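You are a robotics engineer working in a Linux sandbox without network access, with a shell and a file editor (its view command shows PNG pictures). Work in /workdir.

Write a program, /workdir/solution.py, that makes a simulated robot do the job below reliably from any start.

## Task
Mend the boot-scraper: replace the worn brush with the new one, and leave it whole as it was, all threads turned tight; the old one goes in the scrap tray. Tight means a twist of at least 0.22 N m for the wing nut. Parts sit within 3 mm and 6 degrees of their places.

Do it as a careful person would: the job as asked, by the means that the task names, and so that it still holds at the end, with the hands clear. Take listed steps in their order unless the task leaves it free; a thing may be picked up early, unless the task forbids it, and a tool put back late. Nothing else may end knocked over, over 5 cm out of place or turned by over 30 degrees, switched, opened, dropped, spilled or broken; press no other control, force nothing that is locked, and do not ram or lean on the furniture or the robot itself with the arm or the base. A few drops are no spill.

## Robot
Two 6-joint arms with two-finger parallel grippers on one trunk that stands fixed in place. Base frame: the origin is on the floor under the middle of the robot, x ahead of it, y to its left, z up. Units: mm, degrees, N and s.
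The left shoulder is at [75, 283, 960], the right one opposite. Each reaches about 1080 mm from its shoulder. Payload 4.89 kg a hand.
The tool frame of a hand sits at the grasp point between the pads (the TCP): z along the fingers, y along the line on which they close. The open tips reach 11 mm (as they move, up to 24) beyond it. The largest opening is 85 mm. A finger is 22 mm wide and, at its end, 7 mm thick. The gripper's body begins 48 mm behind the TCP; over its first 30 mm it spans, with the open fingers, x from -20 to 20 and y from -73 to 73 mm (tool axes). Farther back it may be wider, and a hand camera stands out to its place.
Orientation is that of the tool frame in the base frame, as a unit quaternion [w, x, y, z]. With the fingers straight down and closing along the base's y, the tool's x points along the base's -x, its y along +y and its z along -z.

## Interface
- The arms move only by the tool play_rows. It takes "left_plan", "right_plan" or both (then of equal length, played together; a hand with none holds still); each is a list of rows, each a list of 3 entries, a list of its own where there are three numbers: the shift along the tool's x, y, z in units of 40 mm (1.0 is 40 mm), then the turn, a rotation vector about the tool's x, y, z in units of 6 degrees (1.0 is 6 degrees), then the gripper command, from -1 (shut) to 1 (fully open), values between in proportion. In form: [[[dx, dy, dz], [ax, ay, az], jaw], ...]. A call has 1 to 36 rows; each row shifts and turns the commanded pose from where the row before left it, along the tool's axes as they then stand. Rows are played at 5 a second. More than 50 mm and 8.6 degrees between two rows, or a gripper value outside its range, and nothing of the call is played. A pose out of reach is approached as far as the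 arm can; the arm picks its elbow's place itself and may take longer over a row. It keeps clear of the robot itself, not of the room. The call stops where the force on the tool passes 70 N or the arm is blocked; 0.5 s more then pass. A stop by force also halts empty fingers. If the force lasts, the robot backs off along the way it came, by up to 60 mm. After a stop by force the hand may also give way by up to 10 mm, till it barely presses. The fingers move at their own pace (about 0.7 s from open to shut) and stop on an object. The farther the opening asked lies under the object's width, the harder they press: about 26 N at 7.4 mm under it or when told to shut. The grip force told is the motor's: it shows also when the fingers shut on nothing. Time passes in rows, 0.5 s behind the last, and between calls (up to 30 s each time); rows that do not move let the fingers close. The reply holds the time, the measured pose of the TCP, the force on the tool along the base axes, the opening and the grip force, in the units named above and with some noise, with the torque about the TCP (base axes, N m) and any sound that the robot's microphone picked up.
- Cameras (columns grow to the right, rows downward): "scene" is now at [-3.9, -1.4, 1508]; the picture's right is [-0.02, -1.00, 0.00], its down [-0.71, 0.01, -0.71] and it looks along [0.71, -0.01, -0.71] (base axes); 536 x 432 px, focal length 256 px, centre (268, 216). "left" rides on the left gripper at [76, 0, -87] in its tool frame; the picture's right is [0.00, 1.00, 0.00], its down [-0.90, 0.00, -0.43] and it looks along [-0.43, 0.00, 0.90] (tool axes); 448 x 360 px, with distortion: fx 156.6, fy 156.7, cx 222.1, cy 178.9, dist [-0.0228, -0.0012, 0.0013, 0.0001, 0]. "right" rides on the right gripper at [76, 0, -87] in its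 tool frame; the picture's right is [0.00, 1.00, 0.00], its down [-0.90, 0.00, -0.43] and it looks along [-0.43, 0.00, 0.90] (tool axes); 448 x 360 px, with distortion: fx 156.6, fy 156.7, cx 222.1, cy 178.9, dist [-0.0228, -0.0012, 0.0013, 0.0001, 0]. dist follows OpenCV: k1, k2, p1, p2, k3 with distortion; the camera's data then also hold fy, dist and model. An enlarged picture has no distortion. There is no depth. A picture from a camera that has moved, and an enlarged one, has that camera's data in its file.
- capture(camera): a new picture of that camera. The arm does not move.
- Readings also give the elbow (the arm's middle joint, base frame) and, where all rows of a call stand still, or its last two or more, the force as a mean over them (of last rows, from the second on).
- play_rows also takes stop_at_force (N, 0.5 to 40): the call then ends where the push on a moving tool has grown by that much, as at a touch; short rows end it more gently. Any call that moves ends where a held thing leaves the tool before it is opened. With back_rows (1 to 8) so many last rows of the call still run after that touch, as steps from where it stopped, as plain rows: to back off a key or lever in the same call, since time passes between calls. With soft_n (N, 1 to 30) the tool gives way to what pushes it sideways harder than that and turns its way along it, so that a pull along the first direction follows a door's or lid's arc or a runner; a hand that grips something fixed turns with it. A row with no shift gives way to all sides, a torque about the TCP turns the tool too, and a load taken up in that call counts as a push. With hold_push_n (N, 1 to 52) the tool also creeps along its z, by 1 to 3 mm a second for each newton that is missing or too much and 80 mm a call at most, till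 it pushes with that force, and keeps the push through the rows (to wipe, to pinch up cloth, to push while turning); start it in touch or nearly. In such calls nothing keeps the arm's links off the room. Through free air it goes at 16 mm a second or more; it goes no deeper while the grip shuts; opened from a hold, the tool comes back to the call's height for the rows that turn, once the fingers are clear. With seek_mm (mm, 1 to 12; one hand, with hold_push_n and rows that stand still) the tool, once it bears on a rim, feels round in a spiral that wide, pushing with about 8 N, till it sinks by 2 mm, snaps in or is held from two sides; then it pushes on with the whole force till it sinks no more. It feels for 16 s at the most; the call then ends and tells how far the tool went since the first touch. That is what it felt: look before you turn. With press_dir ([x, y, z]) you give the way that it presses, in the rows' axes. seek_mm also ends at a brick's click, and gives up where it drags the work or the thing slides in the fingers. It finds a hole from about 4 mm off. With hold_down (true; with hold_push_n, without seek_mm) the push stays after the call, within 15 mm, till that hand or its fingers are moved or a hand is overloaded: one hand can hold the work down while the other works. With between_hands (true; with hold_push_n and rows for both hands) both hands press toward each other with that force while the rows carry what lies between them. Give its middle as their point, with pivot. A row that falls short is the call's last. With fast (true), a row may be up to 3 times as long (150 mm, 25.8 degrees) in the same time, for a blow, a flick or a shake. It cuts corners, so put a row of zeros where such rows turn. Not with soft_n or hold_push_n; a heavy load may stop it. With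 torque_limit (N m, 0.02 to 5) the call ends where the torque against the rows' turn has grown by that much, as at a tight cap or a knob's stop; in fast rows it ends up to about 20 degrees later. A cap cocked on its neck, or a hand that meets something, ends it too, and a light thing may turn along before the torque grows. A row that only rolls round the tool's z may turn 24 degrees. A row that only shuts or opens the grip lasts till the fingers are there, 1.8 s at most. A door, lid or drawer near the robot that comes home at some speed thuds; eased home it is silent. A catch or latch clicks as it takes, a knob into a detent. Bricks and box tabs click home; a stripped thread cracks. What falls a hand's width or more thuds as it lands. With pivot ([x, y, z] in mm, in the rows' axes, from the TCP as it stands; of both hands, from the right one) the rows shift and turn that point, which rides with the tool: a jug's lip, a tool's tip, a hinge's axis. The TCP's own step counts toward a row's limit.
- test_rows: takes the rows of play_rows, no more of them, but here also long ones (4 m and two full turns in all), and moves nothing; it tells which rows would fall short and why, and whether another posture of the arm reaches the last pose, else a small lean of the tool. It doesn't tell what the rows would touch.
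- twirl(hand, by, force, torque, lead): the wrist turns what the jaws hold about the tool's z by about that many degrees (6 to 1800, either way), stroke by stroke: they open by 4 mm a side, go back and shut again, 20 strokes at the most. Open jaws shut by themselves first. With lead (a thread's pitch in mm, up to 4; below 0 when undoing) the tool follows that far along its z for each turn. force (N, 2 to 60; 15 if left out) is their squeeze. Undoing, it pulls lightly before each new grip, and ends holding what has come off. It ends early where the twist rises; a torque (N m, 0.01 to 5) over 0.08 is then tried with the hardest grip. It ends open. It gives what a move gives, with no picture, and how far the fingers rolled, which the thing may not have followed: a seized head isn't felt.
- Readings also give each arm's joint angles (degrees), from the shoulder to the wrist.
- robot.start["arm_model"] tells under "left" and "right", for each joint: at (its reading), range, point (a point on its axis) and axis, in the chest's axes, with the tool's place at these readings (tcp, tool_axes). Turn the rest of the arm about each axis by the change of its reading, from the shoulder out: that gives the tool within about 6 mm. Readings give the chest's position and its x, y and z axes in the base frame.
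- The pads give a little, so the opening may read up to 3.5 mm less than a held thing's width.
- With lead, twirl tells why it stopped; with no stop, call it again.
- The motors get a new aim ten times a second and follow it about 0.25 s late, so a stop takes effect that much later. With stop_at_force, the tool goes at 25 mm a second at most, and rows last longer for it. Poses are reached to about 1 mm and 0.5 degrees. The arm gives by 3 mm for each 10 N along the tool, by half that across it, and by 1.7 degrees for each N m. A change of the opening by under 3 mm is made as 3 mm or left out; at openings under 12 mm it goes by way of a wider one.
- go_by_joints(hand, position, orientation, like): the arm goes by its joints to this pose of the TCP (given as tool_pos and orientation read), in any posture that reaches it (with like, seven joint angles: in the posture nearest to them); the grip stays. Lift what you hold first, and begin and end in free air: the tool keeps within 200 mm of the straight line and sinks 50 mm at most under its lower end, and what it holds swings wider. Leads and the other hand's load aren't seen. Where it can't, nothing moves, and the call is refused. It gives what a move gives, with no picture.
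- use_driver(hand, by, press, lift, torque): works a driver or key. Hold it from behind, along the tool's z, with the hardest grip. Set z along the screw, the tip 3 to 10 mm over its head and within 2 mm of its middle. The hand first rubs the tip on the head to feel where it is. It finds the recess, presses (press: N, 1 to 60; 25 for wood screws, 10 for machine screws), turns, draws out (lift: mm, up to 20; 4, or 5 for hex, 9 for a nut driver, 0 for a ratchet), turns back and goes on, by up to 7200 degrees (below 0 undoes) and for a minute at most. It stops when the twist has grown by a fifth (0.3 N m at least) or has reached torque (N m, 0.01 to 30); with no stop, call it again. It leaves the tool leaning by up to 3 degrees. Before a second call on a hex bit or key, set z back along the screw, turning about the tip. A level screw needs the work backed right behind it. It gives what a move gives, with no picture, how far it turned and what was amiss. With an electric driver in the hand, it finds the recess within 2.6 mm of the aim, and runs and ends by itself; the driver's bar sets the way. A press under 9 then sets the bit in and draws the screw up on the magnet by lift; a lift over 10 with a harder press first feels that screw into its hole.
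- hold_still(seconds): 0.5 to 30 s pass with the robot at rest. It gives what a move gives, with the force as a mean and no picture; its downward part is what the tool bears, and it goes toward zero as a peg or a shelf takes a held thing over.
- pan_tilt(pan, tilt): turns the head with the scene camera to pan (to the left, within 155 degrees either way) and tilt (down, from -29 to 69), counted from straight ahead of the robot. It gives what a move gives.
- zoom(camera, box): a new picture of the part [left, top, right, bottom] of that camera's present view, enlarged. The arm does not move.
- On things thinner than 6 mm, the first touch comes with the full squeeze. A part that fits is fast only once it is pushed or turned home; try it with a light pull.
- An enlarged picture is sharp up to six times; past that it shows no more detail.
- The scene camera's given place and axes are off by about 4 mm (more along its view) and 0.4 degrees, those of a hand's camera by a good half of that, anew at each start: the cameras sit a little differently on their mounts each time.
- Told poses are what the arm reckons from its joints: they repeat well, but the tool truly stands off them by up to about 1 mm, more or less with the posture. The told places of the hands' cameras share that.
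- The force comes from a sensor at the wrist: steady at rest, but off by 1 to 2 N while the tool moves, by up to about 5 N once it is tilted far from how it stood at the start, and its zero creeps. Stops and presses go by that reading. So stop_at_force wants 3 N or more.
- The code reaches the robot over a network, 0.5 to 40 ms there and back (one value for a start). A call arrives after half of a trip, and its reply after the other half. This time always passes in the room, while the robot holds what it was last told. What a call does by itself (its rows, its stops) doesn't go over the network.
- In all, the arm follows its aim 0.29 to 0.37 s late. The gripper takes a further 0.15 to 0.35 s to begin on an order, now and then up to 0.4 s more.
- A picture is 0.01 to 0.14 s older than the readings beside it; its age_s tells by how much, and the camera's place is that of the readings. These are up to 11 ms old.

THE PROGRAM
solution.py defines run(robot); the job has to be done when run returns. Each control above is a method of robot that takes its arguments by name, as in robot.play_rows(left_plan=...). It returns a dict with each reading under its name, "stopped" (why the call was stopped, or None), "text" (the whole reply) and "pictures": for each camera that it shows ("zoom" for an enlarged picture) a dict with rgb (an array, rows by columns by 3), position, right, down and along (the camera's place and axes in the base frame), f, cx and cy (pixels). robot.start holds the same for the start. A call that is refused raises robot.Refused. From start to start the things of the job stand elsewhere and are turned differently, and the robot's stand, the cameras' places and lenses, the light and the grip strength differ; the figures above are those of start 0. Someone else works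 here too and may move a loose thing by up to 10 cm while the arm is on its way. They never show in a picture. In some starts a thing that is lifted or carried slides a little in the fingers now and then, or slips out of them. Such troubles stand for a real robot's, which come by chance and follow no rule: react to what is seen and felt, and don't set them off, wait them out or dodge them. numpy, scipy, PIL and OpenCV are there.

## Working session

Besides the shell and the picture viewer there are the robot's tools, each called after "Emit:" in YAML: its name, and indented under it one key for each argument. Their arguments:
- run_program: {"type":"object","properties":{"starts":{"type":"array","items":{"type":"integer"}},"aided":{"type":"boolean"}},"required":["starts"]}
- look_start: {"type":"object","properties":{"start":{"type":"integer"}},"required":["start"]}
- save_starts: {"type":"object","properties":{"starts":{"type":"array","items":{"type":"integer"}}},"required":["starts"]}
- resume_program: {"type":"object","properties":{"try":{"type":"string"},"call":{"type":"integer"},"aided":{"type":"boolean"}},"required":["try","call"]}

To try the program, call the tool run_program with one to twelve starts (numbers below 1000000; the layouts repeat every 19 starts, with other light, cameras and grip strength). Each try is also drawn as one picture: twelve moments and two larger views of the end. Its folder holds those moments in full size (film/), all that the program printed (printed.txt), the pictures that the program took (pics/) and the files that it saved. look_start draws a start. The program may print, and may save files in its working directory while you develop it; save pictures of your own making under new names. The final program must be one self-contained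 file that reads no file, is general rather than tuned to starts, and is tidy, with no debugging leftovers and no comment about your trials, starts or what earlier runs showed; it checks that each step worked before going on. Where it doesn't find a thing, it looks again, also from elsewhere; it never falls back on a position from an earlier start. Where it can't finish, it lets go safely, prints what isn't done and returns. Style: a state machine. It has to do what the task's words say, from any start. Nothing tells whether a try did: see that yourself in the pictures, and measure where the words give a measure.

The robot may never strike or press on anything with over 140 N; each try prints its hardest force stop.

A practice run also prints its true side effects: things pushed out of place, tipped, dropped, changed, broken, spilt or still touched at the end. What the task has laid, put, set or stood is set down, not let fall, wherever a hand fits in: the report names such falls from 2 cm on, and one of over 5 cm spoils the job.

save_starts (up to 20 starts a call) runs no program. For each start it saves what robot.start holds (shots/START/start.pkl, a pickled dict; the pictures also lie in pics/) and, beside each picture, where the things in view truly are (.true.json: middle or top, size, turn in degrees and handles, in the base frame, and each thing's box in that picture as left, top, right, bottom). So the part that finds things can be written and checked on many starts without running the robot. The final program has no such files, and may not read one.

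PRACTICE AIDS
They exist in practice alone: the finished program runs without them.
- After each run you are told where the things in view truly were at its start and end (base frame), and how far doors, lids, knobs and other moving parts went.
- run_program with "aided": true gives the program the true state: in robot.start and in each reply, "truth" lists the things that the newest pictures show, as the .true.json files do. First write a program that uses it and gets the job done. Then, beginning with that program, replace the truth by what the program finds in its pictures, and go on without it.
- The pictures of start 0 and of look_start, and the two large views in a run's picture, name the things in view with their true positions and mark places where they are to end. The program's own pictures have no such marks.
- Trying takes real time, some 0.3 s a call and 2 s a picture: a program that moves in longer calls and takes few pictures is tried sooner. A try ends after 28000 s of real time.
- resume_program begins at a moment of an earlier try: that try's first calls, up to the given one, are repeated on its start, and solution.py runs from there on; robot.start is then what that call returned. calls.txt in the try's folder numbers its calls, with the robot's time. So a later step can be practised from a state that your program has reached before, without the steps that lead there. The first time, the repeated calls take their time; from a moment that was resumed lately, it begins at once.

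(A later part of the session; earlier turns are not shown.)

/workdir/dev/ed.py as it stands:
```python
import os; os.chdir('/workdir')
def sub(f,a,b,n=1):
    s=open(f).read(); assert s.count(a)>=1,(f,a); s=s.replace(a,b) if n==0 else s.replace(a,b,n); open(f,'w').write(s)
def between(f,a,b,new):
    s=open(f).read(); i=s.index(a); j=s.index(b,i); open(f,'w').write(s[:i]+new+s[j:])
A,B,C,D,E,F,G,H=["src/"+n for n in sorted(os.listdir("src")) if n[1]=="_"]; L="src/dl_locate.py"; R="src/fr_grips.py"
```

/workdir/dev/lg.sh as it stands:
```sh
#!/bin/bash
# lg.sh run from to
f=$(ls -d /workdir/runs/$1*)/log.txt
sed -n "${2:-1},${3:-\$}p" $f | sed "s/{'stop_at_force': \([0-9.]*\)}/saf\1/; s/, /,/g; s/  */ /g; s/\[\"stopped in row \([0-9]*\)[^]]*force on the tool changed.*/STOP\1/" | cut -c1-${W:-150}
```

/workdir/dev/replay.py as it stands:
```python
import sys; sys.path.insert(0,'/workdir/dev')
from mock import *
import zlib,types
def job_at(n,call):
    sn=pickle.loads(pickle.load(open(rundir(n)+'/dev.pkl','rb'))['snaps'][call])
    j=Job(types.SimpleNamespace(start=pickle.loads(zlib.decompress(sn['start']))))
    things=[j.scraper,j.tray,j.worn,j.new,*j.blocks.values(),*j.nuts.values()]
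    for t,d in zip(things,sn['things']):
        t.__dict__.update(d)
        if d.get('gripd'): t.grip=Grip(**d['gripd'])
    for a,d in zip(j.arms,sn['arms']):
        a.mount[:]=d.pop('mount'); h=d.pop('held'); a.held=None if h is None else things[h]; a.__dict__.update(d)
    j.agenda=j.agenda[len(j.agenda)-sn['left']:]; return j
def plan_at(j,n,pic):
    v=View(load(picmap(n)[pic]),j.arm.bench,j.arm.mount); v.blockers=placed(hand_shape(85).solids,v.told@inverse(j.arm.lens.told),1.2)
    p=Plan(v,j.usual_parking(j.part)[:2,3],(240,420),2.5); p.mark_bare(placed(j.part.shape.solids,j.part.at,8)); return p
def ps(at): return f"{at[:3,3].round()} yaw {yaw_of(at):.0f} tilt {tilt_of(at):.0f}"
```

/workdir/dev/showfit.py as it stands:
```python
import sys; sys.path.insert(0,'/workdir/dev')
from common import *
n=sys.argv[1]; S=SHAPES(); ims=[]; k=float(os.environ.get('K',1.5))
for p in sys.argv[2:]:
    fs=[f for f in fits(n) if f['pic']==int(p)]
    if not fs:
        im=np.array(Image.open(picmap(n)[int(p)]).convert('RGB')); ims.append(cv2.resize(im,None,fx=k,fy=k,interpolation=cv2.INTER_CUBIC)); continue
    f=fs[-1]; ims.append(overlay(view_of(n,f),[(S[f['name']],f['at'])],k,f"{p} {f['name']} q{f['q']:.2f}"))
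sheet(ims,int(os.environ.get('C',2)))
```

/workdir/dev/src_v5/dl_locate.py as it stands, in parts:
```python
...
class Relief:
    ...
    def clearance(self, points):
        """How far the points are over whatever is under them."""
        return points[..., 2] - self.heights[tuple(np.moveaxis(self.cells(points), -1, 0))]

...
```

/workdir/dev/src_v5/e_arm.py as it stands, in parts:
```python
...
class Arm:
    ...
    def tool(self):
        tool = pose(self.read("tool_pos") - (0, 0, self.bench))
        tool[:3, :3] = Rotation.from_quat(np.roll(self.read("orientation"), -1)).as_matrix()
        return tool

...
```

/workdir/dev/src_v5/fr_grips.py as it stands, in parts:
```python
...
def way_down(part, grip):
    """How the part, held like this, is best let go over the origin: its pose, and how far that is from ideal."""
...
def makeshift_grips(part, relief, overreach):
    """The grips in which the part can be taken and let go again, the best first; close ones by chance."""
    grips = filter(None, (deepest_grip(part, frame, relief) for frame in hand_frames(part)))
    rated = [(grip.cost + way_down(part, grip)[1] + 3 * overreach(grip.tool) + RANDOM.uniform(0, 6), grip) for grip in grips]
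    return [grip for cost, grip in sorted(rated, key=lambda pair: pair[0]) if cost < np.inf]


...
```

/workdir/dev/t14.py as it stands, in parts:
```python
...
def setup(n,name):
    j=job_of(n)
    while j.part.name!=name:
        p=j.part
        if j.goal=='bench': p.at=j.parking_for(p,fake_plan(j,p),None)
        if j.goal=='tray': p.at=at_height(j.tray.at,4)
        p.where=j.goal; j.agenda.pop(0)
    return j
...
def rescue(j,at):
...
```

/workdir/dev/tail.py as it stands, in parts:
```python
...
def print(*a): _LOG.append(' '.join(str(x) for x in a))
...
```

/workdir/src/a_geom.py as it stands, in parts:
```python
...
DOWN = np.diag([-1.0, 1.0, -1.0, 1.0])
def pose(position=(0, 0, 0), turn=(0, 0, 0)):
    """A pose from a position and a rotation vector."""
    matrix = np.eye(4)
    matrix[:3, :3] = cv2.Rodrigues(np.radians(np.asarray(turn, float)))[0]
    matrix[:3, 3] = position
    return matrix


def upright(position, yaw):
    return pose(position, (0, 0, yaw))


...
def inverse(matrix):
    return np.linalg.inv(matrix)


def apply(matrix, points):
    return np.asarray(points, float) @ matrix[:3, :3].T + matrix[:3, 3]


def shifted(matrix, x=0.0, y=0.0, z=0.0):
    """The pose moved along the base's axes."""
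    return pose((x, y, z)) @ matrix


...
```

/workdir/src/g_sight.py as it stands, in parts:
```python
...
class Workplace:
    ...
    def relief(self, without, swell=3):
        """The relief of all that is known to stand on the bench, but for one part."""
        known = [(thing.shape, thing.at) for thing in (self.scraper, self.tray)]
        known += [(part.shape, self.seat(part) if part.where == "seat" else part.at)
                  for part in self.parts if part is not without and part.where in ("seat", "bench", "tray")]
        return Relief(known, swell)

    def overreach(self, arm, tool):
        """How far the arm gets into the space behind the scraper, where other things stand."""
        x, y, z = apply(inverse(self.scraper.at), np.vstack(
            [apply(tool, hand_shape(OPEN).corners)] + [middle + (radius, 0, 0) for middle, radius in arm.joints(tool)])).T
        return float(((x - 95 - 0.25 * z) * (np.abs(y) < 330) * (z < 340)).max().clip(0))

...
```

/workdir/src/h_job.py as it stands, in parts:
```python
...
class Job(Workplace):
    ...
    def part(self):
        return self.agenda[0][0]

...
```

```bash
cd /workdir && W=175 dev/lg.sh 021_start19 516 640 | grep -v "^FIT.*q0\.[0-4]"; ls runs/021_start19 runs/021_start19/film
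```

```text
STATE lay_down call 402 t695.3 worn brush>tray cpu 37
 #403 t696.9 l n2 saf4.5 p[786.5,115.4,879.0] y90.0 l0.5 F[0.1,0.2,-0.4] T[-0.01,0.03,-0.03] w53.9 
 #404 t698.1 l n1 p[786.5,115.3,879.1] y90.0 l0.5 F[0.4,0.2,1.2] T[-0.03,0.06,-0.02] w76.3 
DROP ('worn brush','tray') at [786.38 114.53 114.74] yaw -90.0 tilt 0.0
lay_down: the worn brush left the fingers
STATE recover call 404 t698.1 worn brush>tray cpu 37
 #405 t699.4 l n1 p[786.5,115.3,879.0] y90.0 l0.5 F[0.2,0.1,1.3] T[-0.01,0.04,-0.02] w85.1 
 #406 t700.6 l n3 saf15.0 p[786.4,115.4,889.7] y90.0 l0.5 F[0.7,0.3,0.8] T[-0.02,0.12,-0.03] w85.1 
STATE choose call 406 t700.6 worn brush>tray cpu 37
STATE search call 406 t700.6 worn brush>tray cpu 37
 #407 t702.3 l n5 p[786.1,115.1,1030.4] y90.0 l0.5 F[0.3,0.6,0.7] T[-0.06,0.06,-0.03] w85.1 
 #408 t705.6 l n13 p[804.3,-3.5,1030.5] y0.1 l0.1 F[0.0,0.4,1.0] T[-0.05,0.03,-0.03] w85.1 
 #409 t707.2 l n5 p[815.4,-9.7,900.0] y0.1 l0.1 F[0.5,0.9,1.8] T[-0.12,0.08,-0.02] w85.1 
 #411 t708.9 l n5 p[804.3,-4.2,1030.1] y0.2 l0.1 F[0.1,0.3,1.3] T[-0.04,0.02,-0.04] w85.1 
 #412 t710.6 l n5 p[730.7,100.3,1030.6] y0.2 l0.2 F[0.5,0.7,1.5] T[-0.1,0.08,-0.02] w85.1 
 #413 t712.3 l n5 p[730.9,100.2,900.0] y0.1 l0.3 F[0.7,0.0,1.2] T[0.02,0.13,-0.02] w85.1 
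 #415 t714.0 l n5 p[730.9,100.1,1030.5] y0.1 l0.3 F[0.6,0.4,1.1] T[-0.05,0.1,-0.04] w85.1 
 #416 t715.6 l n5 p[815.5,210.6,1030.3] y0.2 l0.3 F[0.4,0.0,1.0] T[-0.01,0.06,-0.03] w85.1 
 #417 t717.3 l n5 p[815.7,210.5,899.8] y0.1 l0.3 F[0.2,0.3,1.7] T[-0.05,0.06,-0.02] w85.1 
 #419 t720.6 l n5 p[815.9,210.3,1030.5] y0.1 l0.3 F[0.2,0.9,1.0] T[-0.13,0.04,-0.04] w85.1 
 #420 t722.8 l n3 p[742.5,225.2,1030.3] y-0.3 l0.2 F[0.7,0.3,1.2] T[-0.04,0.12,-0.03] w85.1 
 #422 t724.9 l n7 p[742.7,4.3,1030.9] y0.2 l0.0 F[0.6,0.9,0.8] T[-0.11,0.11,-0.04] w85.1 
 #424 t726.5 l n5 p[815.8,114.3,1030.5] y-0.3 l0.3 F[-0.1,0.8,1.3] T[-0.11,0.0,-0.04] w85.1 
 #426 t730.2 l n4 p[812.4,10.5,1030.7] y-0.3 l0.2 F[0.3,0.4,1.2] T[-0.04,0.07,-0.03] w85.1 
 #427 t731.7 l n4 p[814.7,8.8,940.9] y0.2 l0.2 F[0.4,0.4,1.0] T[-0.05,0.08,-0.01] w85.1 
 #429 t734.1 l n4 p[811.5,9.9,1030.2] y0.2 l0.3 F[0.3,0.6,0.9] T[-0.09,0.06,-0.03] w85.1 
 #430 t735.7 l n5 p[736.3,117.5,1030.2] y0.2 l0.3 F[0.9,0.1,1.1] T[-0.02,0.13,-0.03] w85.1 
 #431 t737.2 l n4 p[736.7,118.7,941.0] y-0.3 l0.2 F[0.1,0.7,1.7] T[-0.08,0.03,-0.02] w85.1 
 #433 t738.7 l n4 p[736.8,118.5,1030.1] y-0.3 l0.2 F[0.6,0.4,1.1] T[-0.04,0.1,-0.05] w85.1 
 #434 t740.3 l n5 p[815.4,228.1,1030.2] y0.1 l0.2 F[0.6,0.1,1.0] T[-0.02,0.1,-0.05] w85.1 
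 #435 t741.8 l n4 p[815.9,227.6,941.0] y0.1 l0.1 F[0.0,0.7,1.3] T[-0.09,0.02,-0.02] w85.1 
FIT pic428 dark q0.51 [784.96 113.58 101.83] yaw 89.5 tilt 16.3 | T worn brush [787.0,115.0] z107.0 y-90.0 t0 mount [-0.84 -2.71 2.37 0. -0.13 -0.02]
FIT pic428 dark q0.50 [791.02 112.68 97.69] yaw -93.0 tilt 5.9 | T worn brush [787.0,115.0] z107.0 y-90.0 t0 mount [-0.84 -2.71 2.37 0. -0.13 -0.02]
STATE choose call 436 t741.8 worn brush>tray cpu 42
STATE take_anyhow call 436 t741.8 worn brush>tray cpu 42
 #437 t759.3 l n9 p[802.4,501.3,1020.2] y0.1 l0.1 F[0.8,0.1,1.2] T[0.0,0.14,-0.04] w85.1 
 #439 t762.4 l n1 p[802.6,501.5,1020.0] y0.1 l0.2 F[0.7,0.4,1.5] T[-0.04,0.11,-0.04] w66.4 
 #440 t766.1 l n15 p[810.6,115.8,941.2] y89.8 l17.4 F[1.0,1.2,1.2] T[-0.13,0.11,-0.01] w66.4 
 #441 t767.2 l n2 p[810.1,115.2,930.3] y89.8 l17.4 F[1.2,0.8,1.3] T[-0.07,0.12,-0.02] w66.4 
 #442 t769.9 l n14 saf10.0 p[799.3,114.6,892.0] y89.8 l17.5 F[0.9,0.8,0.3] T[-0.1,0.02,0.0] w66.4 STOP11
take_anyhow: the fingers met something beside the worn brush
STATE recover call 442 t769.9 worn brush>tray cpu 57
 #443 t771.1 l n1 p[799.2,114.9,892.4] y89.8 l17.1 F[0.8,0.2,0.9] T[0.0,0.08,-0.05] w85.1 
 #444 t773.8 l n10 saf15.0 p[799.5,115.8,937.9] y89.8 l17.1 F[0.8,0.4,0.8] T[-0.02,0.09,-0.05] w85.1 
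STATE choose call 444 t773.8 worn brush>tray cpu 57
STATE search call 444 t773.8 worn brush>tray cpu 57
 #445 t775.2 l n4 p[787.0,120.0,1045.1] y89.9 l16.6 F[1.3,0.7,0.8] T[-0.05,0.16,-0.05] w85.1 
 #446 t778.9 l n15 p[799.2,-1.0,1044.6] y0.1 l0.4 F[0.8,0.8,0.9] T[-0.1,0.14,-0.04] w85.1 
 #447 t780.6 l n5 p[815.0,-8.9,900.1] y0.2 l0.4 F[0.5,0.7,0.9] T[-0.08,0.1,-0.02] w85.1 
 #449 t782.3 l n5 p[807.5,-4.3,1030.6] y0.3 l0.5 F[0.5,0.0,0.8] T[0.02,0.08,-0.05] w85.1 
 #450 t784.0 l n5 p[731.3,100.6,1030.0] y-0.3 l0.2 F[1.0,0.6,1.5] T[-0.06,0.16,-0.03] w85.1 
 #451 t785.6 l n5 p[731.2,100.5,900.1] y0.2 l0.1 F[0.5,0.8,1.4] T[-0.1,0.11,-0.02] w85.1 
 #453 t787.3 l n5 p[731.2,100.5,1030.1] y0.2 l0.1 F[0.6,0.5,0.8] T[-0.06,0.11,-0.04] w85.1 
 #454 t789.0 l n5 p[815.7,211.1,1030.3] y0.2 l0.1 F[0.3,0.3,0.7] T[-0.03,0.04,-0.05] w85.1 
 #455 t790.6 l n5 p[814.9,210.6,900.3] y-0.3 l0.1 F[0.6,0.5,1.2] T[-0.07,0.1,-0.02] w85.1 
FIT pic448 dark q0.67 [873.91 141.66 42.1 ] yaw 82.9 tilt 179.7 mount [-0.84 -2.71 2.37 0. -0.13 -0.02]
FIT pic448 dark q0.77 [873.01 126.08 42.3 ] yaw -157.8 tilt 179.7 mount [-0.84 -2.71 2.37 0. -0.13 -0.02]
FIT pic448 dark q0.55 [871.19 143.62 47.61] yaw -124.6 tilt 176.1 mount [-0.84 -2.71 2.37 0. -0.13 -0.02]
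FIT pic448 dark q0.77 [872.99 125.99 42.33] yaw 55.4 tilt 179.7 mount [-0.84 -2.71 2.37 0. -0.13 -0.02]
FIT pic448 dark q0.51 [868.23 126.61 51.68] yaw -114.4 tilt 172.6 mount [-0.84 -2.71 2.37 0. -0.13 -0.02]
FIT pic448 dark q0.58 [872.02 148.34 46.45] yaw -129.1 tilt 177.0 mount [-0.84 -2.71 2.37 0. -0.13 -0.02]
FIT pic448 dark q0.52 [866.55 123.74 54.76] yaw -111.0 tilt 173.1 mount [-0.84 -2.71 2.37 0. -0.13 -0.02]
STATE choose call 456 t790.6 worn brush>tray cpu 59
STATE take_anyhow call 456 t790.6 worn brush>tray cpu 59
 #457 t796.0 l n9 p[803.0,502.1,1019.3] y-0.3 l0.1 F[0.7,0.3,1.1] T[-0.03,0.11,-0.03] w85.1 
 #459 t798.4 l n5 p[772.8,651.9,1019.5] y0.2 l0.1 F[0.2,0.3,1.5] T[-0.03,0.04,-0.03] w85.1 
 #461 t801.2 l n7 p[742.7,441.5,1019.6] y0.2 l0.0 F[0.2,0.9,1.3] T[-0.12,0.06,-0.04] w85.1 
STATE draw_out call 462 t801.2 worn brush>tray cpu 62
 #463 t803.9 l n1 p[742.7,441.8,1019.5] y0.2 l0.0 F[0.7,0.4,1.1] T[-0.04,0.12,-0.03] w0.0 
 #464 t807.3 l n13 p[871.7,125.8,889.2] y-89.8 l0.3 F[0.9,0.5,1.2] T[-0.07,0.15,-0.03] w0.0 
 #465 t808.5 l n3 p[871.7,125.8,817.7] y-90.4 l0.3 F[0.9,0.4,1.5] T[-0.05,0.16,-0.02] w0.0 
 #466 t812.2 l n18 saf3.0 p[872.4,126.5,805.6] y-90.3 l0.1 F[0.3,0.7,2.0] T[-0.08,0.07,-0.02] w0.0 STOP16
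 #467 t816.5 l n18 {'hold_push_n': 4.0,'press_dir': [-0.0,0.0,1.0]} p[841.0,144.1,805.6] y-90.3 l0.2 F[0.5,-0.8,4.2] T[-0.12,0.1,-0.04] w0.0 
 #468 t818.0 l n4 p[841.7,144.2,889.6] y-90.3 l0.1 F[0.6,0.1,1.0] T[0.01,0.09,-0.04] w0.0 
STATE choose call 468 t818.0 worn brush>tray cpu 62
STATE search call 468 t818.0 worn brush>tray cpu 62
 #469 t819.6 l n1 p[841.6,144.2,889.7] y-89.8 l0.1 F[0.6,0.8,1.0] T[-0.1,0.09,-0.04] w84.7 
 #470 t821.3 l n5 p[840.4,143.8,1030.5] y-89.8 l0.1 F[0.4,0.3,1.1] T[-0.03,0.07,-0.04] w84.7 
 #471 t824.6 l n13 p[815.1,235.9,1030.2] y0.1 l0.2 F[0.3,0.4,1.2] T[-0.04,0.05,-0.04] w84.7 
 #473 t826.6 l n7 p[815.8,15.4,1029.9] y0.1 l0.3 F[0.3,0.9,1.3] T[-0.12,0.08,-0.03] w84.7 
 #475 t828.1 l n4 p[815.2,126.3,1029.9] y0.1 l0.2 F[0.6,0.0,1.5] T[0.02,0.11,-0.03] w84.7 
 #477 t831.9 l n4 p[815.6,18.0,1030.2] y0.1 l0.2 F[0.8,0.6,1.2] T[-0.05,0.15,-0.04] w84.7 
 #478 t833.7 l n5 p[814.8,18.0,899.5] y0.1 l0.1 F[0.9,0.4,1.5] T[-0.04,0.13,-0.03] w84.7 
 #480 t836.3 l n5 p[814.6,17.7,1030.0] y0.1 l0.1 F[0.4,0.6,1.0] T[-0.06,0.09,-0.04] w84.7 
 #481 t837.7 l n4 p[815.6,127.3,1030.3] y0.1 l0.0 F[0.6,-0.1,1.2] T[0.02,0.09,-0.03] w84.7 
 #482 t839.4 l n5 p[815.4,127.3,899.5] y0.1 l0.2 F[0.5,0.1,1.3] T[0.01,0.1,-0.03] w84.7 
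 #484 t841.1 l n5 p[815.3,127.2,1030.3] y0.1 l0.1 F[1.2,0.7,1.1] T[-0.08,0.2,-0.04] w84.7 
 #485 t842.5 l n4 p[815.4,237.8,1030.2] y0.0 l0.2 F[0.7,-0.2,0.8] T[0.04,0.1,-0.04] w84.7 
 #486 t844.2 l n5 p[815.0,237.5,899.6] y0.0 l0.1 F[0.6,0.6,1.6] T[-0.06,0.11,-0.03] w84.7 
FIT pic479 dark q0.81 [872.93 126.38 41.87] yaw 149.5 tilt 179.7 mount [-0.84 -2.71 2.37 0. -0.13 -0.02]
FIT pic479 dark q0.81 [872.93 126.38 41.88] yaw -35.7 tilt 179.6 mount [-0.84 -2.71 2.37 0. -0.13 -0.02]
FIT pic479 dark q0.75 [868.44 126.63 39.76] yaw 79.6 tilt 153.7 mount [-0.84 -2.71 2.37 0. -0.13 -0.02]
FIT pic479 dark q0.65 [873.7 147.9 42.54] yaw -49.0 tilt 177.4 mount [-0.84 -2.71 2.37 0. -0.13 -0.02]
FIT pic479 dark q0.65 [866.72 149.2 45.42] yaw 90.3 tilt 153.7 mount [-0.84 -2.71 2.37 0. -0.13 -0.02]
FIT pic479 dark q0.74 [871.29 126.59 45.31] yaw 173.0 tilt 178.3 mount [-0.84 -2.71 2.37 0. -0.13 -0.02]
FIT pic479 dark q0.60 [870.04 145.75 49.62] yaw -72.4 tilt 170.3 mount [-0.84 -2.71 2.37 0. -0.13 -0.02]
FIT pic479 dark q0.76 [870.52 126.13 46.81] yaw -148.9 tilt 177.3 mount [-0.84 -2.71 2.37 0. -0.13 -0.02]
STATE choose call 487 t844.2 worn brush>tray cpu 65
runs/021_start19:
calls.txt
dev.pkl
film
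film.png
log.txt
pics
printed.txt
solution.py

runs/021_start19/film:
00_0s.png
01_37s.png
02_86s.png
03_123s.png
04_182s.png
05_260s.png
06_406s.png
07_561s.png
08_694s.png
09_812s.png
10_1002s.png
11_1148s.png
```

```bash
cd /workdir && cat dev/t14.py | head -50; cat > /tmp/r.py <<'EOF'
import sys; sys.path.insert(0,'/workdir/dev')
from replay import *
n='021_start19'; j=job_at(n,456); part=j.part; arm=j.arm
print(ps(part.at), ps(j.scraper.at), ps(j.tray.at))
gs=makeshift_grips(part,j.relief(part),lambda t:j.overreach(arm,t)); print(len(gs))
for g in gs[:8]:
    w,c=way_down(part,g); print(round(g.cost),g.width,ps(g.tool@DOWN),'over',round(j.overreach(arm,g.tool)),'| down',ps(w),round(c),'hand',ps(w@inverse(g.in_hand)@DOWN))
EOF
OMP_NUM_THREADS=1 python3 /tmp/r.py; K=1.2 C=3 python3 dev/showfit.py 021_start19 428 448 458 460 462 479
```

```text
import sys; sys.path.insert(0,'/workdir/dev')
from mock import *
TR=pickle.load(open('/workdir/dev/true018.pkl','rb'))
def setup(n,name):
    j=job_of(n)
    while j.part.name!=name:
        p=j.part
        if j.goal=='bench': p.at=j.parking_for(p,fake_plan(j,p),None)
        if j.goal=='tray': p.at=at_height(j.tray.at,4)
        p.where=j.goal; j.agenda.pop(0)
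    return j
def settle(p,at):
    up=min((np.array(u,float) for u,_ in p.kind.rests),key=lambda u:-(at[:3,:3]@u)[2]); ax,an=tipping(at[:3,:3]@up,UP); c=apply(at,p.shape.centre)
    at=pose(c,ax*an)@pose(-c)@at; return shifted(at,z=-apply(at,p.shape.corners)[:,2].min())
def rescue(j,at):
    p=j.part; arm=p.arm; p.at=at; p.where='astray'; out=[]; o=j.scraper.at[:3,3]
    for k in range(5):
        t=time.process_time()
        if j.grip_for(p,p.at) is not None: return out+['OK']
        grips=makeshift_grips(p,j.relief(p),lambda tool:j.overreach(arm,tool)); plan=fake_plan(j,p); t1=time.process_time()
        if not grips:
            tool,sh=way_to_draw(p,j.relief(p),o[0]-60)
            if tool is None: return out+['NO GRIP']
            out.append('draw%s'%sh[:2].round()); p.at=settle(p,shifted(p.at,*sh)); continue
        for i,g in enumerate(grips[:8]):
            at=j.parking_for(p,plan,g)
            if at is not None: break
        else: return out+['NO PLACE']
        out.append('[n%d i%d w%d c%d lean %d>%d tilt %d at %s ov%d %.0f+%.0fs]'%(len(grips),i,g.width,g.cost,tilt_of(g.tool@DOWN),tilt_of(at@inverse(g.in_hand)@DOWN),tilt_of(at),(at[:2,3]-o[:2]).astype(int),j.overreach(arm,g.tool),t1-t,time.process_time()-t1))
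        p.at=settle(p,at)
    return out+['LOOP']
def one(k):
    n=int(k[0].split('start')[1]); j=setup(n,k[1]); at=TR[k]
    return ' '.join(map(str,(n,k[1],'tilt %d'%tilt_of(at),(at[:3,3]-j.scraper.at[:3,3]).astype(int),*rescue(j,at))))
if __name__=='__main__':
  import multiprocessing as mp
  with mp.Pool(2) as p:
    for l in p.imap(one,list(TR)): print(l,flush=True)
  j=setup(3,'new brush'); print(rescue(j,j.new.at))
[873. 126.  42.] yaw -158 tilt 180 [785. 101.   0.] yaw -0 tilt 0 [807. 400.  -0.] yaw 0 tilt 0
30
10 54 [873. 126.  34.] yaw 87 tilt 12 over 50 | down [ 4. 19. 49.] yaw -18 tilt 114 144 hand [ 2. 11. 45.] yaw -0 tilt 65
7 54 [873. 126.  33.] yaw -93 tilt 6 over 51 | down [ -2. -18.  48.] yaw 170 tilt 120 148 hand [ -1. -10.  44.] yaw -0 tilt 60
10 54 [873. 126.  34.] yaw -93 tilt 12 over 50 | down [ -4. -19.  49.] yaw 162 tilt 114 144 hand [ -2. -11.  45.] yaw -0 tilt 65
20 54 [871.  91.  34.] yaw -93 tilt 12 over 49 | down [ -4. -19.  49.] yaw 162 tilt 114 144 hand [ 32. -18.  48.] yaw -0 tilt 65
20 54 [871.  91.  34.] yaw 87 tilt 12 over 49 | down [ 4. 19. 49.] yaw -18 tilt 114 144 hand [-32.  18.  48.] yaw -0 tilt 65
7 54 [873. 126.  33.] yaw 87 tilt 6 over 51 | down [ 2. 18. 48.] yaw -10 tilt 120 148 hand [ 1. 10. 44.] yaw -0 tilt 60
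10 54 [873. 126.  34.] yaw -93 tilt 12 over 53 | down [  4. -19.  49.] yaw -161 tilt 114 144 hand [  3. -11.  45.] yaw 0 tilt 65
10 54 [873. 126.  34.] yaw 87 tilt 12 over 53 | down [-4. 19. 49.] yaw 19 tilt 114 144 hand [-3. 11. 45.] yaw 0 tilt 65
```

View /workdir/pics/m.png

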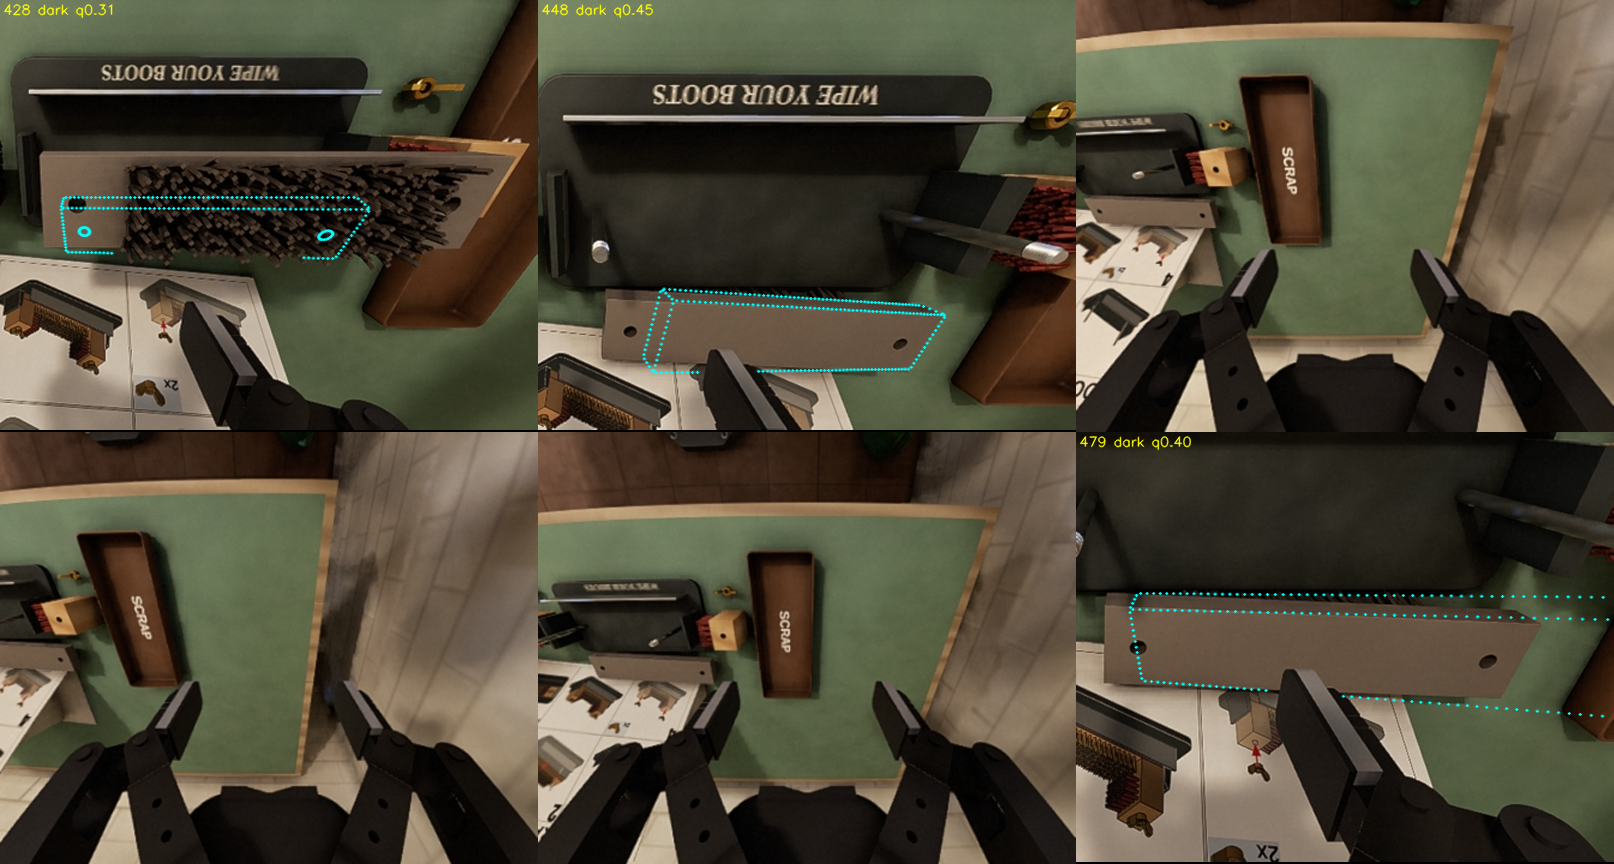

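```bash
cd /workdir && cat dev/mock.py | head -40; cat > /tmp/e.py <<'EOF'
import sys; sys.path.insert(0,'/workdir/dev')
from ed import *
between(H,'        shifts = np.array([(x, y, 0) for x in range(-150, 31, 5)','        wide = self.relief','''        spots = np.array([(self.scraper.at[0, 3] + x, wish[1, 3] + y, 0)
                          for x in range(-150, 31, 5) for y in range(-400, 401, 5)])
        spots = spots[np.argsort(np.linalg.norm(spots - wish[:3, 3], axis=1))]
''')
EOF
python3 /tmp/e.py; cat > dev/t22.py <<'EOF'
import sys; sys.path.insert(0,'/workdir/dev')
from t14 import *
def two(k):
    n,name,roll,x,y,yaw=k; j=setup(n,name); p=j.part
    at=j.scraper.at@upright((x,y,0),yaw)@pose(turn=(roll,0,0)); at=shifted(at,z=-apply(at,p.shape.corners)[:,2].min())
    if j.relief(p).clearance(apply(at,p.shape.points)).min()<-1: return f'{k} overlaps'
    return f"{k} X{j.scraper.at[:2,3].round()} "+' '.join(rescue(j,at))
if __name__=='__main__':
  import multiprocessing as mp
  cases=[(n,name,180,x,y,yaw) for n in (0,3,7,12) for name,x,y,yaw in (('worn brush',92,15,90),('worn brush',-130,60,80),('new brush',-10,-330,50))]
  with mp.Pool(2) as p:
    for l in p.imap(two,cases): print(l,flush=True)
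EOF
OMP_NUM_THREADS=1 timeout 570 python3 dev/t22.py
```

```text
import sys; sys.path.insert(0,'/workdir/dev')
from common import *
class Rob:
    def __init__(s,n): s.start=pickle.load(open(f'/workdir/shots/{n}/start.pkl','rb'))
def job_of(n):
    j=Job(Rob(n)); g={t['name']:t for t in json.load(open(f'/workdir/shots/{n}/pics/000_scene.true.json'))['things']}
    X,Y=g['worn brush']['centre'][:2]; nb=g['new brush']
    j.scraper.at=pose((X,Y,0)); j.tray.at=pose((X+20,Y+300,0)); j.new.at=upright((*nb['centre'][:2],0),nb['yaw']); return j
def fake_plan(j,part,extra=()):
    rel=j.relief(part,1); rel=Relief(rel.known+list(extra),3); wish=j.usual_parking(part)[:2,3]
    p=Plan.__new__(Plan); p.cell=2.5
    lines=[c+np.arange(-h,h+1e-6,2.5) for c,h in zip(wish,(240,420))]; p.grid=np.stack(np.meshgrid(*lines,[0.0],indexing='ij'),-1)[:,:,0]
    loc=p.grid-j.scraper.at[:3,3]
    bare=(rel.clearance(p.grid)>=0)&(loc[...,0]>-190)&(np.abs(loc[...,1])<600)&~((loc[...,0]>130)&(np.abs(loc[...,1])<230))
    p.rooms=ndimage.distance_transform_edt(np.pad(bare,1))[1:-1,1:-1]*2.5; return p
def lean(g): return None if g is None else (round(yaw_of(g@DOWN)),round(tilt_of(g@DOWN)))
if __name__=='__main__':
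  for n in range(19):
    j=job_of(n); o=j.scraper.at[:3,3]; out=[n,o[:2],j.new.at[:2,3]-o[:2],round(yaw_of(j.new.at))]; t=time.process_time()
    while j.agenda:
        p=j.part
        if p.where=='seat': p.at=j.seat(p)
        g=j.grip_for(p,p.at)
        if j.goal=='bench':
            at=j.parking_for(p,fake_plan(j,p),None); out.append(at is not None and (at[:2,3]-o[:2]).astype(int)); p.at=at
        if j.goal=='tray': p.at=at_height(j.tray.at,4); out.append('tray%d'%p.arm.spare_reach(at_height(j.tray.at,115)@hand_pose(25,0,lean(g)[1])))
        if p.kind is not NUT or g is None: out.append(lean(g))
        p.where=j.goal; j.agenda.pop(0)
    print(*out,'%.1f'%(time.process_time()-t))
(0, 'worn brush', 180, 92, 15, 90) X[785. 100.] [n24 i0 w54 c7 lean 6>59 tilt 119 at [-51 451] ov55 1+0s] [n108 i0 w42 c5 lean 0>59 tilt 30 at [-20 420] ov0 6+2s] OK
(0, 'worn brush', 180, -130, 60, 80) X[785. 100.] [n22 i0 w54 c7 lean 6>59 tilt 119 at [-45 432] ov0 1+0s] [n102 i0 w42 c7 lean 5>65 tilt 25 at [-20 423] ov0 6+2s] OK
(0, 'new brush', 180, -10, -330, 50) X[785. 100.] [n20 i0 w54 c7 lean 6>60 tilt 119 at [ -46 -306] ov0 1+0s] [n88 i0 w42 c8 lean 6>65 tilt 25 at [ -23 -408] ov0 4+2s] OK
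(3, 'worn brush', 180, 92, 15, 90) X[885.  50.] draw[ -0. -35.] draw[ 0. 35.] draw[ -0. -35.] draw[ 0. 35.] draw[ -0. -35.] LOOP
(3, 'worn brush', 180, -130, 60, 80) X[885.  50.] [n22 i1 w54 c9 lean 12>59 tilt 119 at [-50 427] ov0 1+1s] [n90 i0 w42 c7 lean 5>65 tilt 25 at [-20 413] ov0 5+2s] OK
(3, 'new brush', 180, -10, -330, 50) X[885.  50.] [n20 i0 w54 c7 lean 6>60 tilt 119 at [ -46 -256] ov0 1+0s] [n77 i0 w42 c8 lean 6>65 tilt 25 at [ -25 -393] ov0 5+2s] OK
(7, 'worn brush', 180, 92, 15, 90) X[685.   0.] [n24 i0 w54 c7 lean 6>59 tilt 119 at [-51 451] ov55 1+0s] [n109 i0 w42 c8 lean 6>65 tilt 25 at [-20 418] ov0 6+2s] OK
(7, 'worn brush', 180, -130, 60, 80) X[685.   0.] [n22 i0 w54 c9 lean 12>59 tilt 119 at [-51 461] ov0 1+0s] [n106 i0 w42 c7 lean 5>65 tilt 25 at [-20 418] ov0 6+2s] OK
(7, 'new brush', 180, -10, -330, 50) X[685.   0.] [n20 i0 w54 c7 lean 6>60 tilt 119 at [ -41 -276] ov0 2+0s] [n104 i0 w42 c8 lean 6>65 tilt 25 at [ -25 -406] ov0 6+2s] OK
(12, 'worn brush', 180, 92, 15, 90) X[685. -50.] [n24 i0 w54 c7 lean 6>59 tilt 119 at [-45 437] ov55 1+0s] [n100 i0 w42 c8 lean 6>65 tilt 25 at [-20 418] ov0 7+2s] OK
(12, 'worn brush', 180, -130, 60, 80) X[685. -50.] [n22 i0 w54 c7 lean 6>59 tilt 119 at [-51 451] ov0 1+0s] [n110 i0 w42 c7 lean 5>65 tilt 25 at [-20 418] ov0 6+2s] OK
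(12, 'new brush', 180, -10, -330, 50) X[685. -50.] [n20 i0 w54 c9 lean 11>59 tilt 119 at [ -51 -316] ov0 2+0s] [n94 i0 w42 c5 lean 0>59 tilt 30 at [ -20 -389] ov0 5+2s] OK
```

```bash
cd /workdir && for r in "021_start17 257" "021_start19 281"; do set -- $r; n=$(grep -n "STATE set_right call $2" runs/$1/log.txt | cut -d: -f1); W=165 dev/lg.sh $1 $((n-12)) $((n+8)); echo; done
```

```text
FIT pic245 nut q0.21 [ 649.63 -117.4 17.22] yaw -71.7 tilt 123.1 | T wing nut [640.0,-117.0] z-6.0 y81.0 t90 mount [ 1.54 2.89 1.86 -0.01 -0.16 -0.04]
FIT pic245 nut q0.24 [ 650.44 -118.44 15.11] yaw -76.5 tilt 112.5 | T wing nut [640.0,-117.0] z-6.0 y81.0 t90 mount [ 1.54 2.89 1.86 -0.01 -0.16 -0.04]
STATE choose call 249 t424.4 right wing nut>bench cpu 22
STATE take_anyhow call 249 t424.4 right wing nut>bench cpu 22
 #250 t429.0 r n6 p[752.1,-201.5,911.6] y-0.1 l0.0 F[-0.3,0.2,0.4] T[-0.02,-0.04,0.02] w85.3 
 #252 t431.6 r n1 p[752.1,-201.3,911.6] y-0.2 l0.1 F[-0.2,0.3,0.3] T[-0.04,-0.02,0.03] w51.8 
 #253 t434.3 r n10 p[632.2,-117.1,890.1] y-8.3 l36.1 F[0.2,0.0,0.0] T[-0.02,-0.02,0.1] w51.8 
 #254 t435.5 r n3 p[632.4,-117.0,834.8] y-8.3 l36.1 F[-0.2,-0.5,0.5] T[0.04,-0.02,0.15] w51.8 
 #255 t439.2 r n15 saf10.0 p[631.6,-116.4,763.8] y-8.3 l36.0 F[-0.4,-0.4,0.4] T[0.03,-0.04,0.16] w51.8 
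 #256 t441.2 r n1 p[631.7,-116.3,764.7] y-8.3 l36.2 F[0.0,-1.2,3.0] T[0.05,-0.13,0.18] w39.2 
 #257 t444.3 r n12 saf15.0 p[631.1,-117.0,809.5] y-8.3 l36.1 F[-0.8,-0.3,-0.2] T[0.0,-0.13,0.13] w39.2 
STATE choose call 257 t444.3 right wing nut>bench cpu 24
STATE set_right call 257 t444.3 right wing nut>bench cpu 24
 #258 t448.8 r n7 saf4.5 p[630.5,-117.2,911.5] y-8.3 l36.2 F[-0.5,-0.3,0.3] T[-0.01,-0.07,0.14] w0.0 ['heard: thud','stopped in row 7 (right hand): the held thing le
set_right: the right wing nut left the fingers
STATE recover call 258 t448.8 right wing nut>bench cpu 24
 #259 t450.2 r n1 p[630.6,-117.2,911.5] y-8.3 l36.1 F[-0.4,-0.2,0.3] T[-0.02,-0.07,0.12] w20.2 
 #260 t451.1 r n1 saf15.0 p[630.6,-117.2,911.5] y-8.3 l36.1 F[-0.6,-0.3,0.2] T[-0.01,-0.09,0.14] w20.2 
STATE choose call 260 t451.1 right wing nut>bench cpu 24
STATE search call 260 t451.1 right wing nut>bench cpu 24
 #261 t452.7 r n1 p[630.6,-117.2,911.6] y-8.3 l36.1 F[-0.4,-0.1,0.4] T[-0.02,-0.05,0.12] w85.3 

FIT pic269 nut q0.44 [ 764.33 -115.35 11.64] yaw -38.4 tilt 115.1 | T wing nut [759.0,-124.0] z-6.0 y-38.0 t117 mount [-1.76 -0.24 -0.94 -0.05 -0.09 -0.01]
FIT pic269 nut q0.43 [ 763.66 -115.22 13.11] yaw -34.9 tilt 120.1 | T wing nut [759.0,-124.0] z-6.0 y-38.0 t117 mount [-1.76 -0.24 -0.94 -0.05 -0.09 -0.01]
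STATE choose call 273 t485.4 right wing nut>bench cpu 25
STATE take_anyhow call 273 t485.4 right wing nut>bench cpu 25
 #274 t489.4 r n4 p[756.3,-97.9,912.3] y0.0 l0.3 F[0.8,-0.2,0.4] T[0.03,0.13,0.0] w85.1 
 #276 t491.1 r n1 p[756.2,-97.9,912.2] y0.0 l0.3 F[1.1,0.3,0.3] T[-0.04,0.18,0.0] w52.4 
 #277 t495.4 r n18 p[756.6,-125.2,890.6] y-128.6 l0.3 F[0.7,-0.2,0.3] T[0.03,0.1,0.0] w52.4 
 #278 t496.7 r n3 p[755.7,-125.3,832.7] y-128.4 l0.3 F[0.3,-0.5,0.7] T[0.08,0.07,0.02] w52.4 
 #279 t500.1 r n14 saf10.0 p[756.5,-125.2,762.9] y-128.4 l0.3 F[0.5,-0.4,0.6] T[0.04,0.07,0.01] w52.4 
 #280 t502.1 r n1 p[756.4,-126.1,763.0] y-128.4 l0.1 F[0.9,-0.9,0.6] T[0.12,0.11,0.01] w40.0 
 #281 t505.1 r n12 saf15.0 p[756.3,-125.7,808.2] y-128.4 l0.1 F[-0.4,-0.3,-0.1] T[0.04,-0.06,-0.03] w40.0 
STATE choose call 281 t505.1 right wing nut>bench cpu 26
STATE set_right call 281 t505.1 right wing nut>bench cpu 26
 #282 t509.6 r n7 saf4.5 p[756.1,-125.4,904.2] y-128.4 l0.1 F[0.1,-0.2,-0.7] T[0.0,0.03,-0.02] w40.0 
 #283 t511.2 r n36 saf4.63 p[741.2,-111.1,904.5] y-91.2 l0.3 F[0.4,-1.1,-0.4] T[0.15,0.05,0.0] w0.0 ['heard: thud','stopped in row 5 (right hand): the held thing lef
set_right: the right wing nut left the fingers
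STATE recover call 283 t511.2 right wing nut>bench cpu 27
 #284 t512.4 r n1 p[741.2,-111.1,904.4] y-91.2 l0.3 F[0.4,-1.0,-0.1] T[0.14,0.05,0.0] w20.0 
 #285 t513.3 r n1 saf15.0 p[741.2,-111.1,904.5] y-91.2 l0.3 F[0.3,-1.3,-0.3] T[0.18,0.03,0.01] w20.0 
STATE choose call 285 t513.3 right wing nut>bench cpu 27
STATE search call 285 t513.3 right wing nut>bench cpu 27
```

```bash
cd /workdir && n=$(grep -n "cannot be made out" runs/021_start20/log.txt | head -1 | cut -d: -f1); W=165 dev/lg.sh 021_start20 $((n-22)) $((n+22)); grep -n -B3 "not where it was left" runs/021_start18/log.txt | cut -c1-170
```

```text
STATE choose call 688 t1154.7 right wing nut>seat cpu 54
STATE pick_up call 688 t1154.7 right wing nut>seat cpu 54
 #689 t1159.6 r n13 p[725.4,-119.1,890.9] y90.2 l0.2 F[-0.1,-0.9,0.0] T[0.15,0.01,-0.01] w85.1 
FIT pic690 block q0.53 [ 784.98 -153.06 30. ] yaw 90.2 tilt 0.0 | T side brush [785.0,-142.0] z30.0 y90.0 t0
FIT pic691 stud q0.60 [ 784.42 -153.28 106.5 ] yaw 90.2 tilt 0.0 
 #692 t1165.1 r n24 p[718.3,-248.0,891.2] y-89.2 l0.0 F[-0.6,-0.3,-0.2] T[0.05,-0.05,-0.02] w85.1 
 #693 t1166.5 r n4 p[718.3,-248.9,800.4] y-89.2 l0.0 F[-0.4,-0.1,0.3] T[0.02,-0.05,-0.01] w85.1 
FIT pic694 nut q0.75 [ 717.74 -248.63 -0. ] yaw -179.6 tilt 0.0 | T wing nut [718.0,-249.0] z0.0 y0.0 t0
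 #695 t1167.6 r n2 p[717.3,-247.9,800.6] y-89.6 l0.0 F[0.2,-0.6,0.5] T[0.1,0.03,-0.01] w85.1 
 #696 t1168.8 r n1 p[717.2,-247.9,800.6] y-89.6 l0.0 F[0.2,-0.4,0.3] T[0.07,0.02,-0.01] w58.5 
 #697 t1169.8 r n2 p[718.1,-249.3,792.4] y-89.6 l0.0 F[-1.1,-0.9,-0.3] T[0.12,-0.14,-0.02] w58.5 
 #698 t1171.6 r n6 saf10.0 p[718.0,-249.2,765.4] y-89.6 l0.0 F[0.5,-0.4,0.3] T[0.06,0.08,-0.02] w58.5 
 #699 t1173.5 r n1 p[717.9,-249.2,765.5] y-89.6 l0.0 F[0.2,-0.5,0.3] T[0.09,0.05,-0.02] w39.6 
STATE choose call 699 t1173.5 right wing nut>seat cpu 54
STATE put_on call 699 t1173.5 right wing nut>seat cpu 54
 #700 t1176.1 r n4 saf4.5 p[717.6,-249.2,815.8] y-89.6 l0.0 F[-0.2,-0.7,-0.5] T[0.12,-0.02,-0.03] w39.6 
FIT pic701 nut q0.79 [ 717. -249.01 50.09] yaw 179.5 tilt 1.5 | T wing nut [718.0,-249.0] z50.0 y0.0 t0
 #702 t1181.4 r n23 saf4.5 p[784.6,-239.8,815.7] y90.1 l0.4 F[0.1,-0.8,-0.5] T[0.11,0.02,-0.02] w40.0 
 #703 t1184.6 r n5 saf4.5 p[785.0,-239.8,880.5] y90.0 l0.3 F[-0.2,-0.5,-1.1] T[0.09,0.0,-0.02] w40.0 
FIT pic704 nut q0.29 [ 785.3 -241.35 112.46] yaw 4.4 tilt 3.6 | T wing nut [785.0,-240.0] z111.0 y180.0 t0
FIT pic704 nut q0.29 [ 785.36 -234.39 102.45] yaw -3.6 tilt 3.3 | T wing nut [785.0,-240.0] z111.0 y180.0 t0
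FIT pic704 nut q0.32 [ 785.48 -234.95 103.15] yaw -2.7 tilt 3.6 | T wing nut [785.0,-240.0] z111.0 y180.0 t0
put_on: the right wing nut cannot be made out between the fingers
STATE recover call 704 t1184.6 right wing nut>seat cpu 56
 #705 t1188.3 r n6 saf15.0 p[785.0,-239.8,906.7] y90.0 l0.3 F[-0.2,-0.6,-0.3] T[0.11,-0.01,-0.03] w40.0 
STATE choose call 705 t1188.3 right wing nut>seat cpu 56
STATE find_parking call 705 t1188.3 right wing nut>seat cpu 56
 #706 t1191.8 r n5 saf4.5 p[721.0,-209.0,912.0] y90.0 l0.3 F[0.1,-0.7,-0.5] T[0.1,0.04,-0.01] w40.0 
STATE choose call 707 t1191.8 right wing nut>seat cpu 58
STATE set_right call 707 t1191.8 right wing nut>seat cpu 58
 #708 t1196.1 r n12 saf4.63 p[720.3,-248.0,907.7] y0.0 l1.6 F[0.0,-0.6,-0.9] T[0.11,0.03,-0.01] w40.0 
 #709 t1200.0 r n6 saf4.52 p[720.5,-247.9,826.2] y0.0 l1.5 F[0.0,-0.4,0.1] T[0.07,0.01,0.01] w40.0 
 #710 t1201.3 r n4 saf6.0 p[720.5,-248.1,811.0] y0.0 l1.6 F[0.1,-0.6,-0.1] T[0.1,0.02,-0.02] w40.0 
 #711 t1203.5 r n8 saf6.0 p[720.6,-247.7,774.1] y0.0 l1.5 F[-0.2,-1.0,0.6] T[0.16,-0.02,-0.01] w40.0 
 #712 t1205.5 r n23 saf3.0 p[720.6,-247.8,770.2] y0.0 l1.6 F[0.0,-1.1,0.6] T[0.15,0.02,-0.01] w40.0 STOP7
 #713 t1206.7 r n1 p[720.7,-247.8,770.3] y0.0 l1.5 F[0.3,-0.9,0.1] T[0.14,0.06,-0.01] w52.5 
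 #714 t1207.9 r n3 p[720.2,-247.6,805.5] y0.0 l1.5 F[-0.3,-0.5,-0.3] T[0.08,-0.04,-0.03] w52.5 
STATE choose call 714 t1207.9 right wing nut>seat cpu 58
STATE search call 714 t1207.9 right wing nut>seat cpu 58
 #715 t1209.2 r n1 p[720.2,-247.5,805.4] y0.0 l1.5 F[-0.4,-0.9,0.4] T[0.13,-0.04,-0.03] w85.1 
 #716 t1210.6 r n4 p[720.2,-247.0,899.7] y0.0 l1.5 F[0.1,-0.6,-0.6] T[0.09,0.03,-0.03] w85.1 
 #717 t1212.2 r n5 p[675.5,-137.5,969.8] y0.0 l0.4 F[-0.5,-1.5,-0.1] T[0.22,-0.06,-0.02] w85.1 
 #719 t1214.2 r n7 p[675.6,-358.5,970.4] y0.0 l0.2 F[0.1,-0.6,0.4] T[0.09,0.02,-0.04] w85.1 
 #721 t1216.2 r n6 p[795.3,-247.8,969.8] y0.1 l0.1 F[0.0,-1.3,0.5] T[0.18,0.02,-0.01] w85.1 
 #723 t1219.0 r n5 p[795.0,-357.8,900.4] y0.0 l0.2 F[-0.4,-1.2,-0.2] T[0.2,-0.05,-0.01] w85.1 
794-  #609 t1087.3 l n23  p[797.4, 197.2, 890.7] y-84.4 l0.3 F[0.4, -0.4, -0.6] T[0.04, 0.05, 0.01] w85.1 
795-  #610 t1088.7 l n4  p[797.2, 197.2, 800.5] y-84.4 l0.0 F[0.3, -0.3, -0.2] T[0.01, 0.02, 0.01] w85.1 
796-FIT pic611 nut q0.07 [803.01 205.65  -0.  ] yaw -178.0 tilt 0.0 | T wing nut [813.0, 222.0] z-6.0 y-48.0 t117
797:pick_up: the left wing nut is not where it was left
--
1070-  #822 t1497.6 r n24  p[754.2, -189.5, 890.2] y-90.3 l0.3 F[0.3, 0.2, -0.3] T[-0.05, 0.12, 0.0] w85.1 
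1071-  #823 t1499.0 r n4  p[754.9, -188.6, 799.8] y-90.3 l0.3 F[0.4, -1.0, -0.2] T[0.13, 0.11, 0.01] w85.1 
1072-FIT pic824 nut q0.07 [ 758.79 -198.27    0.  ] yaw 5.4 tilt 0.0 | T wing nut [755.0, -222.0] z-6.0 y-139.0 t117
1073:pick_up: the right wing nut is not where it was left
```

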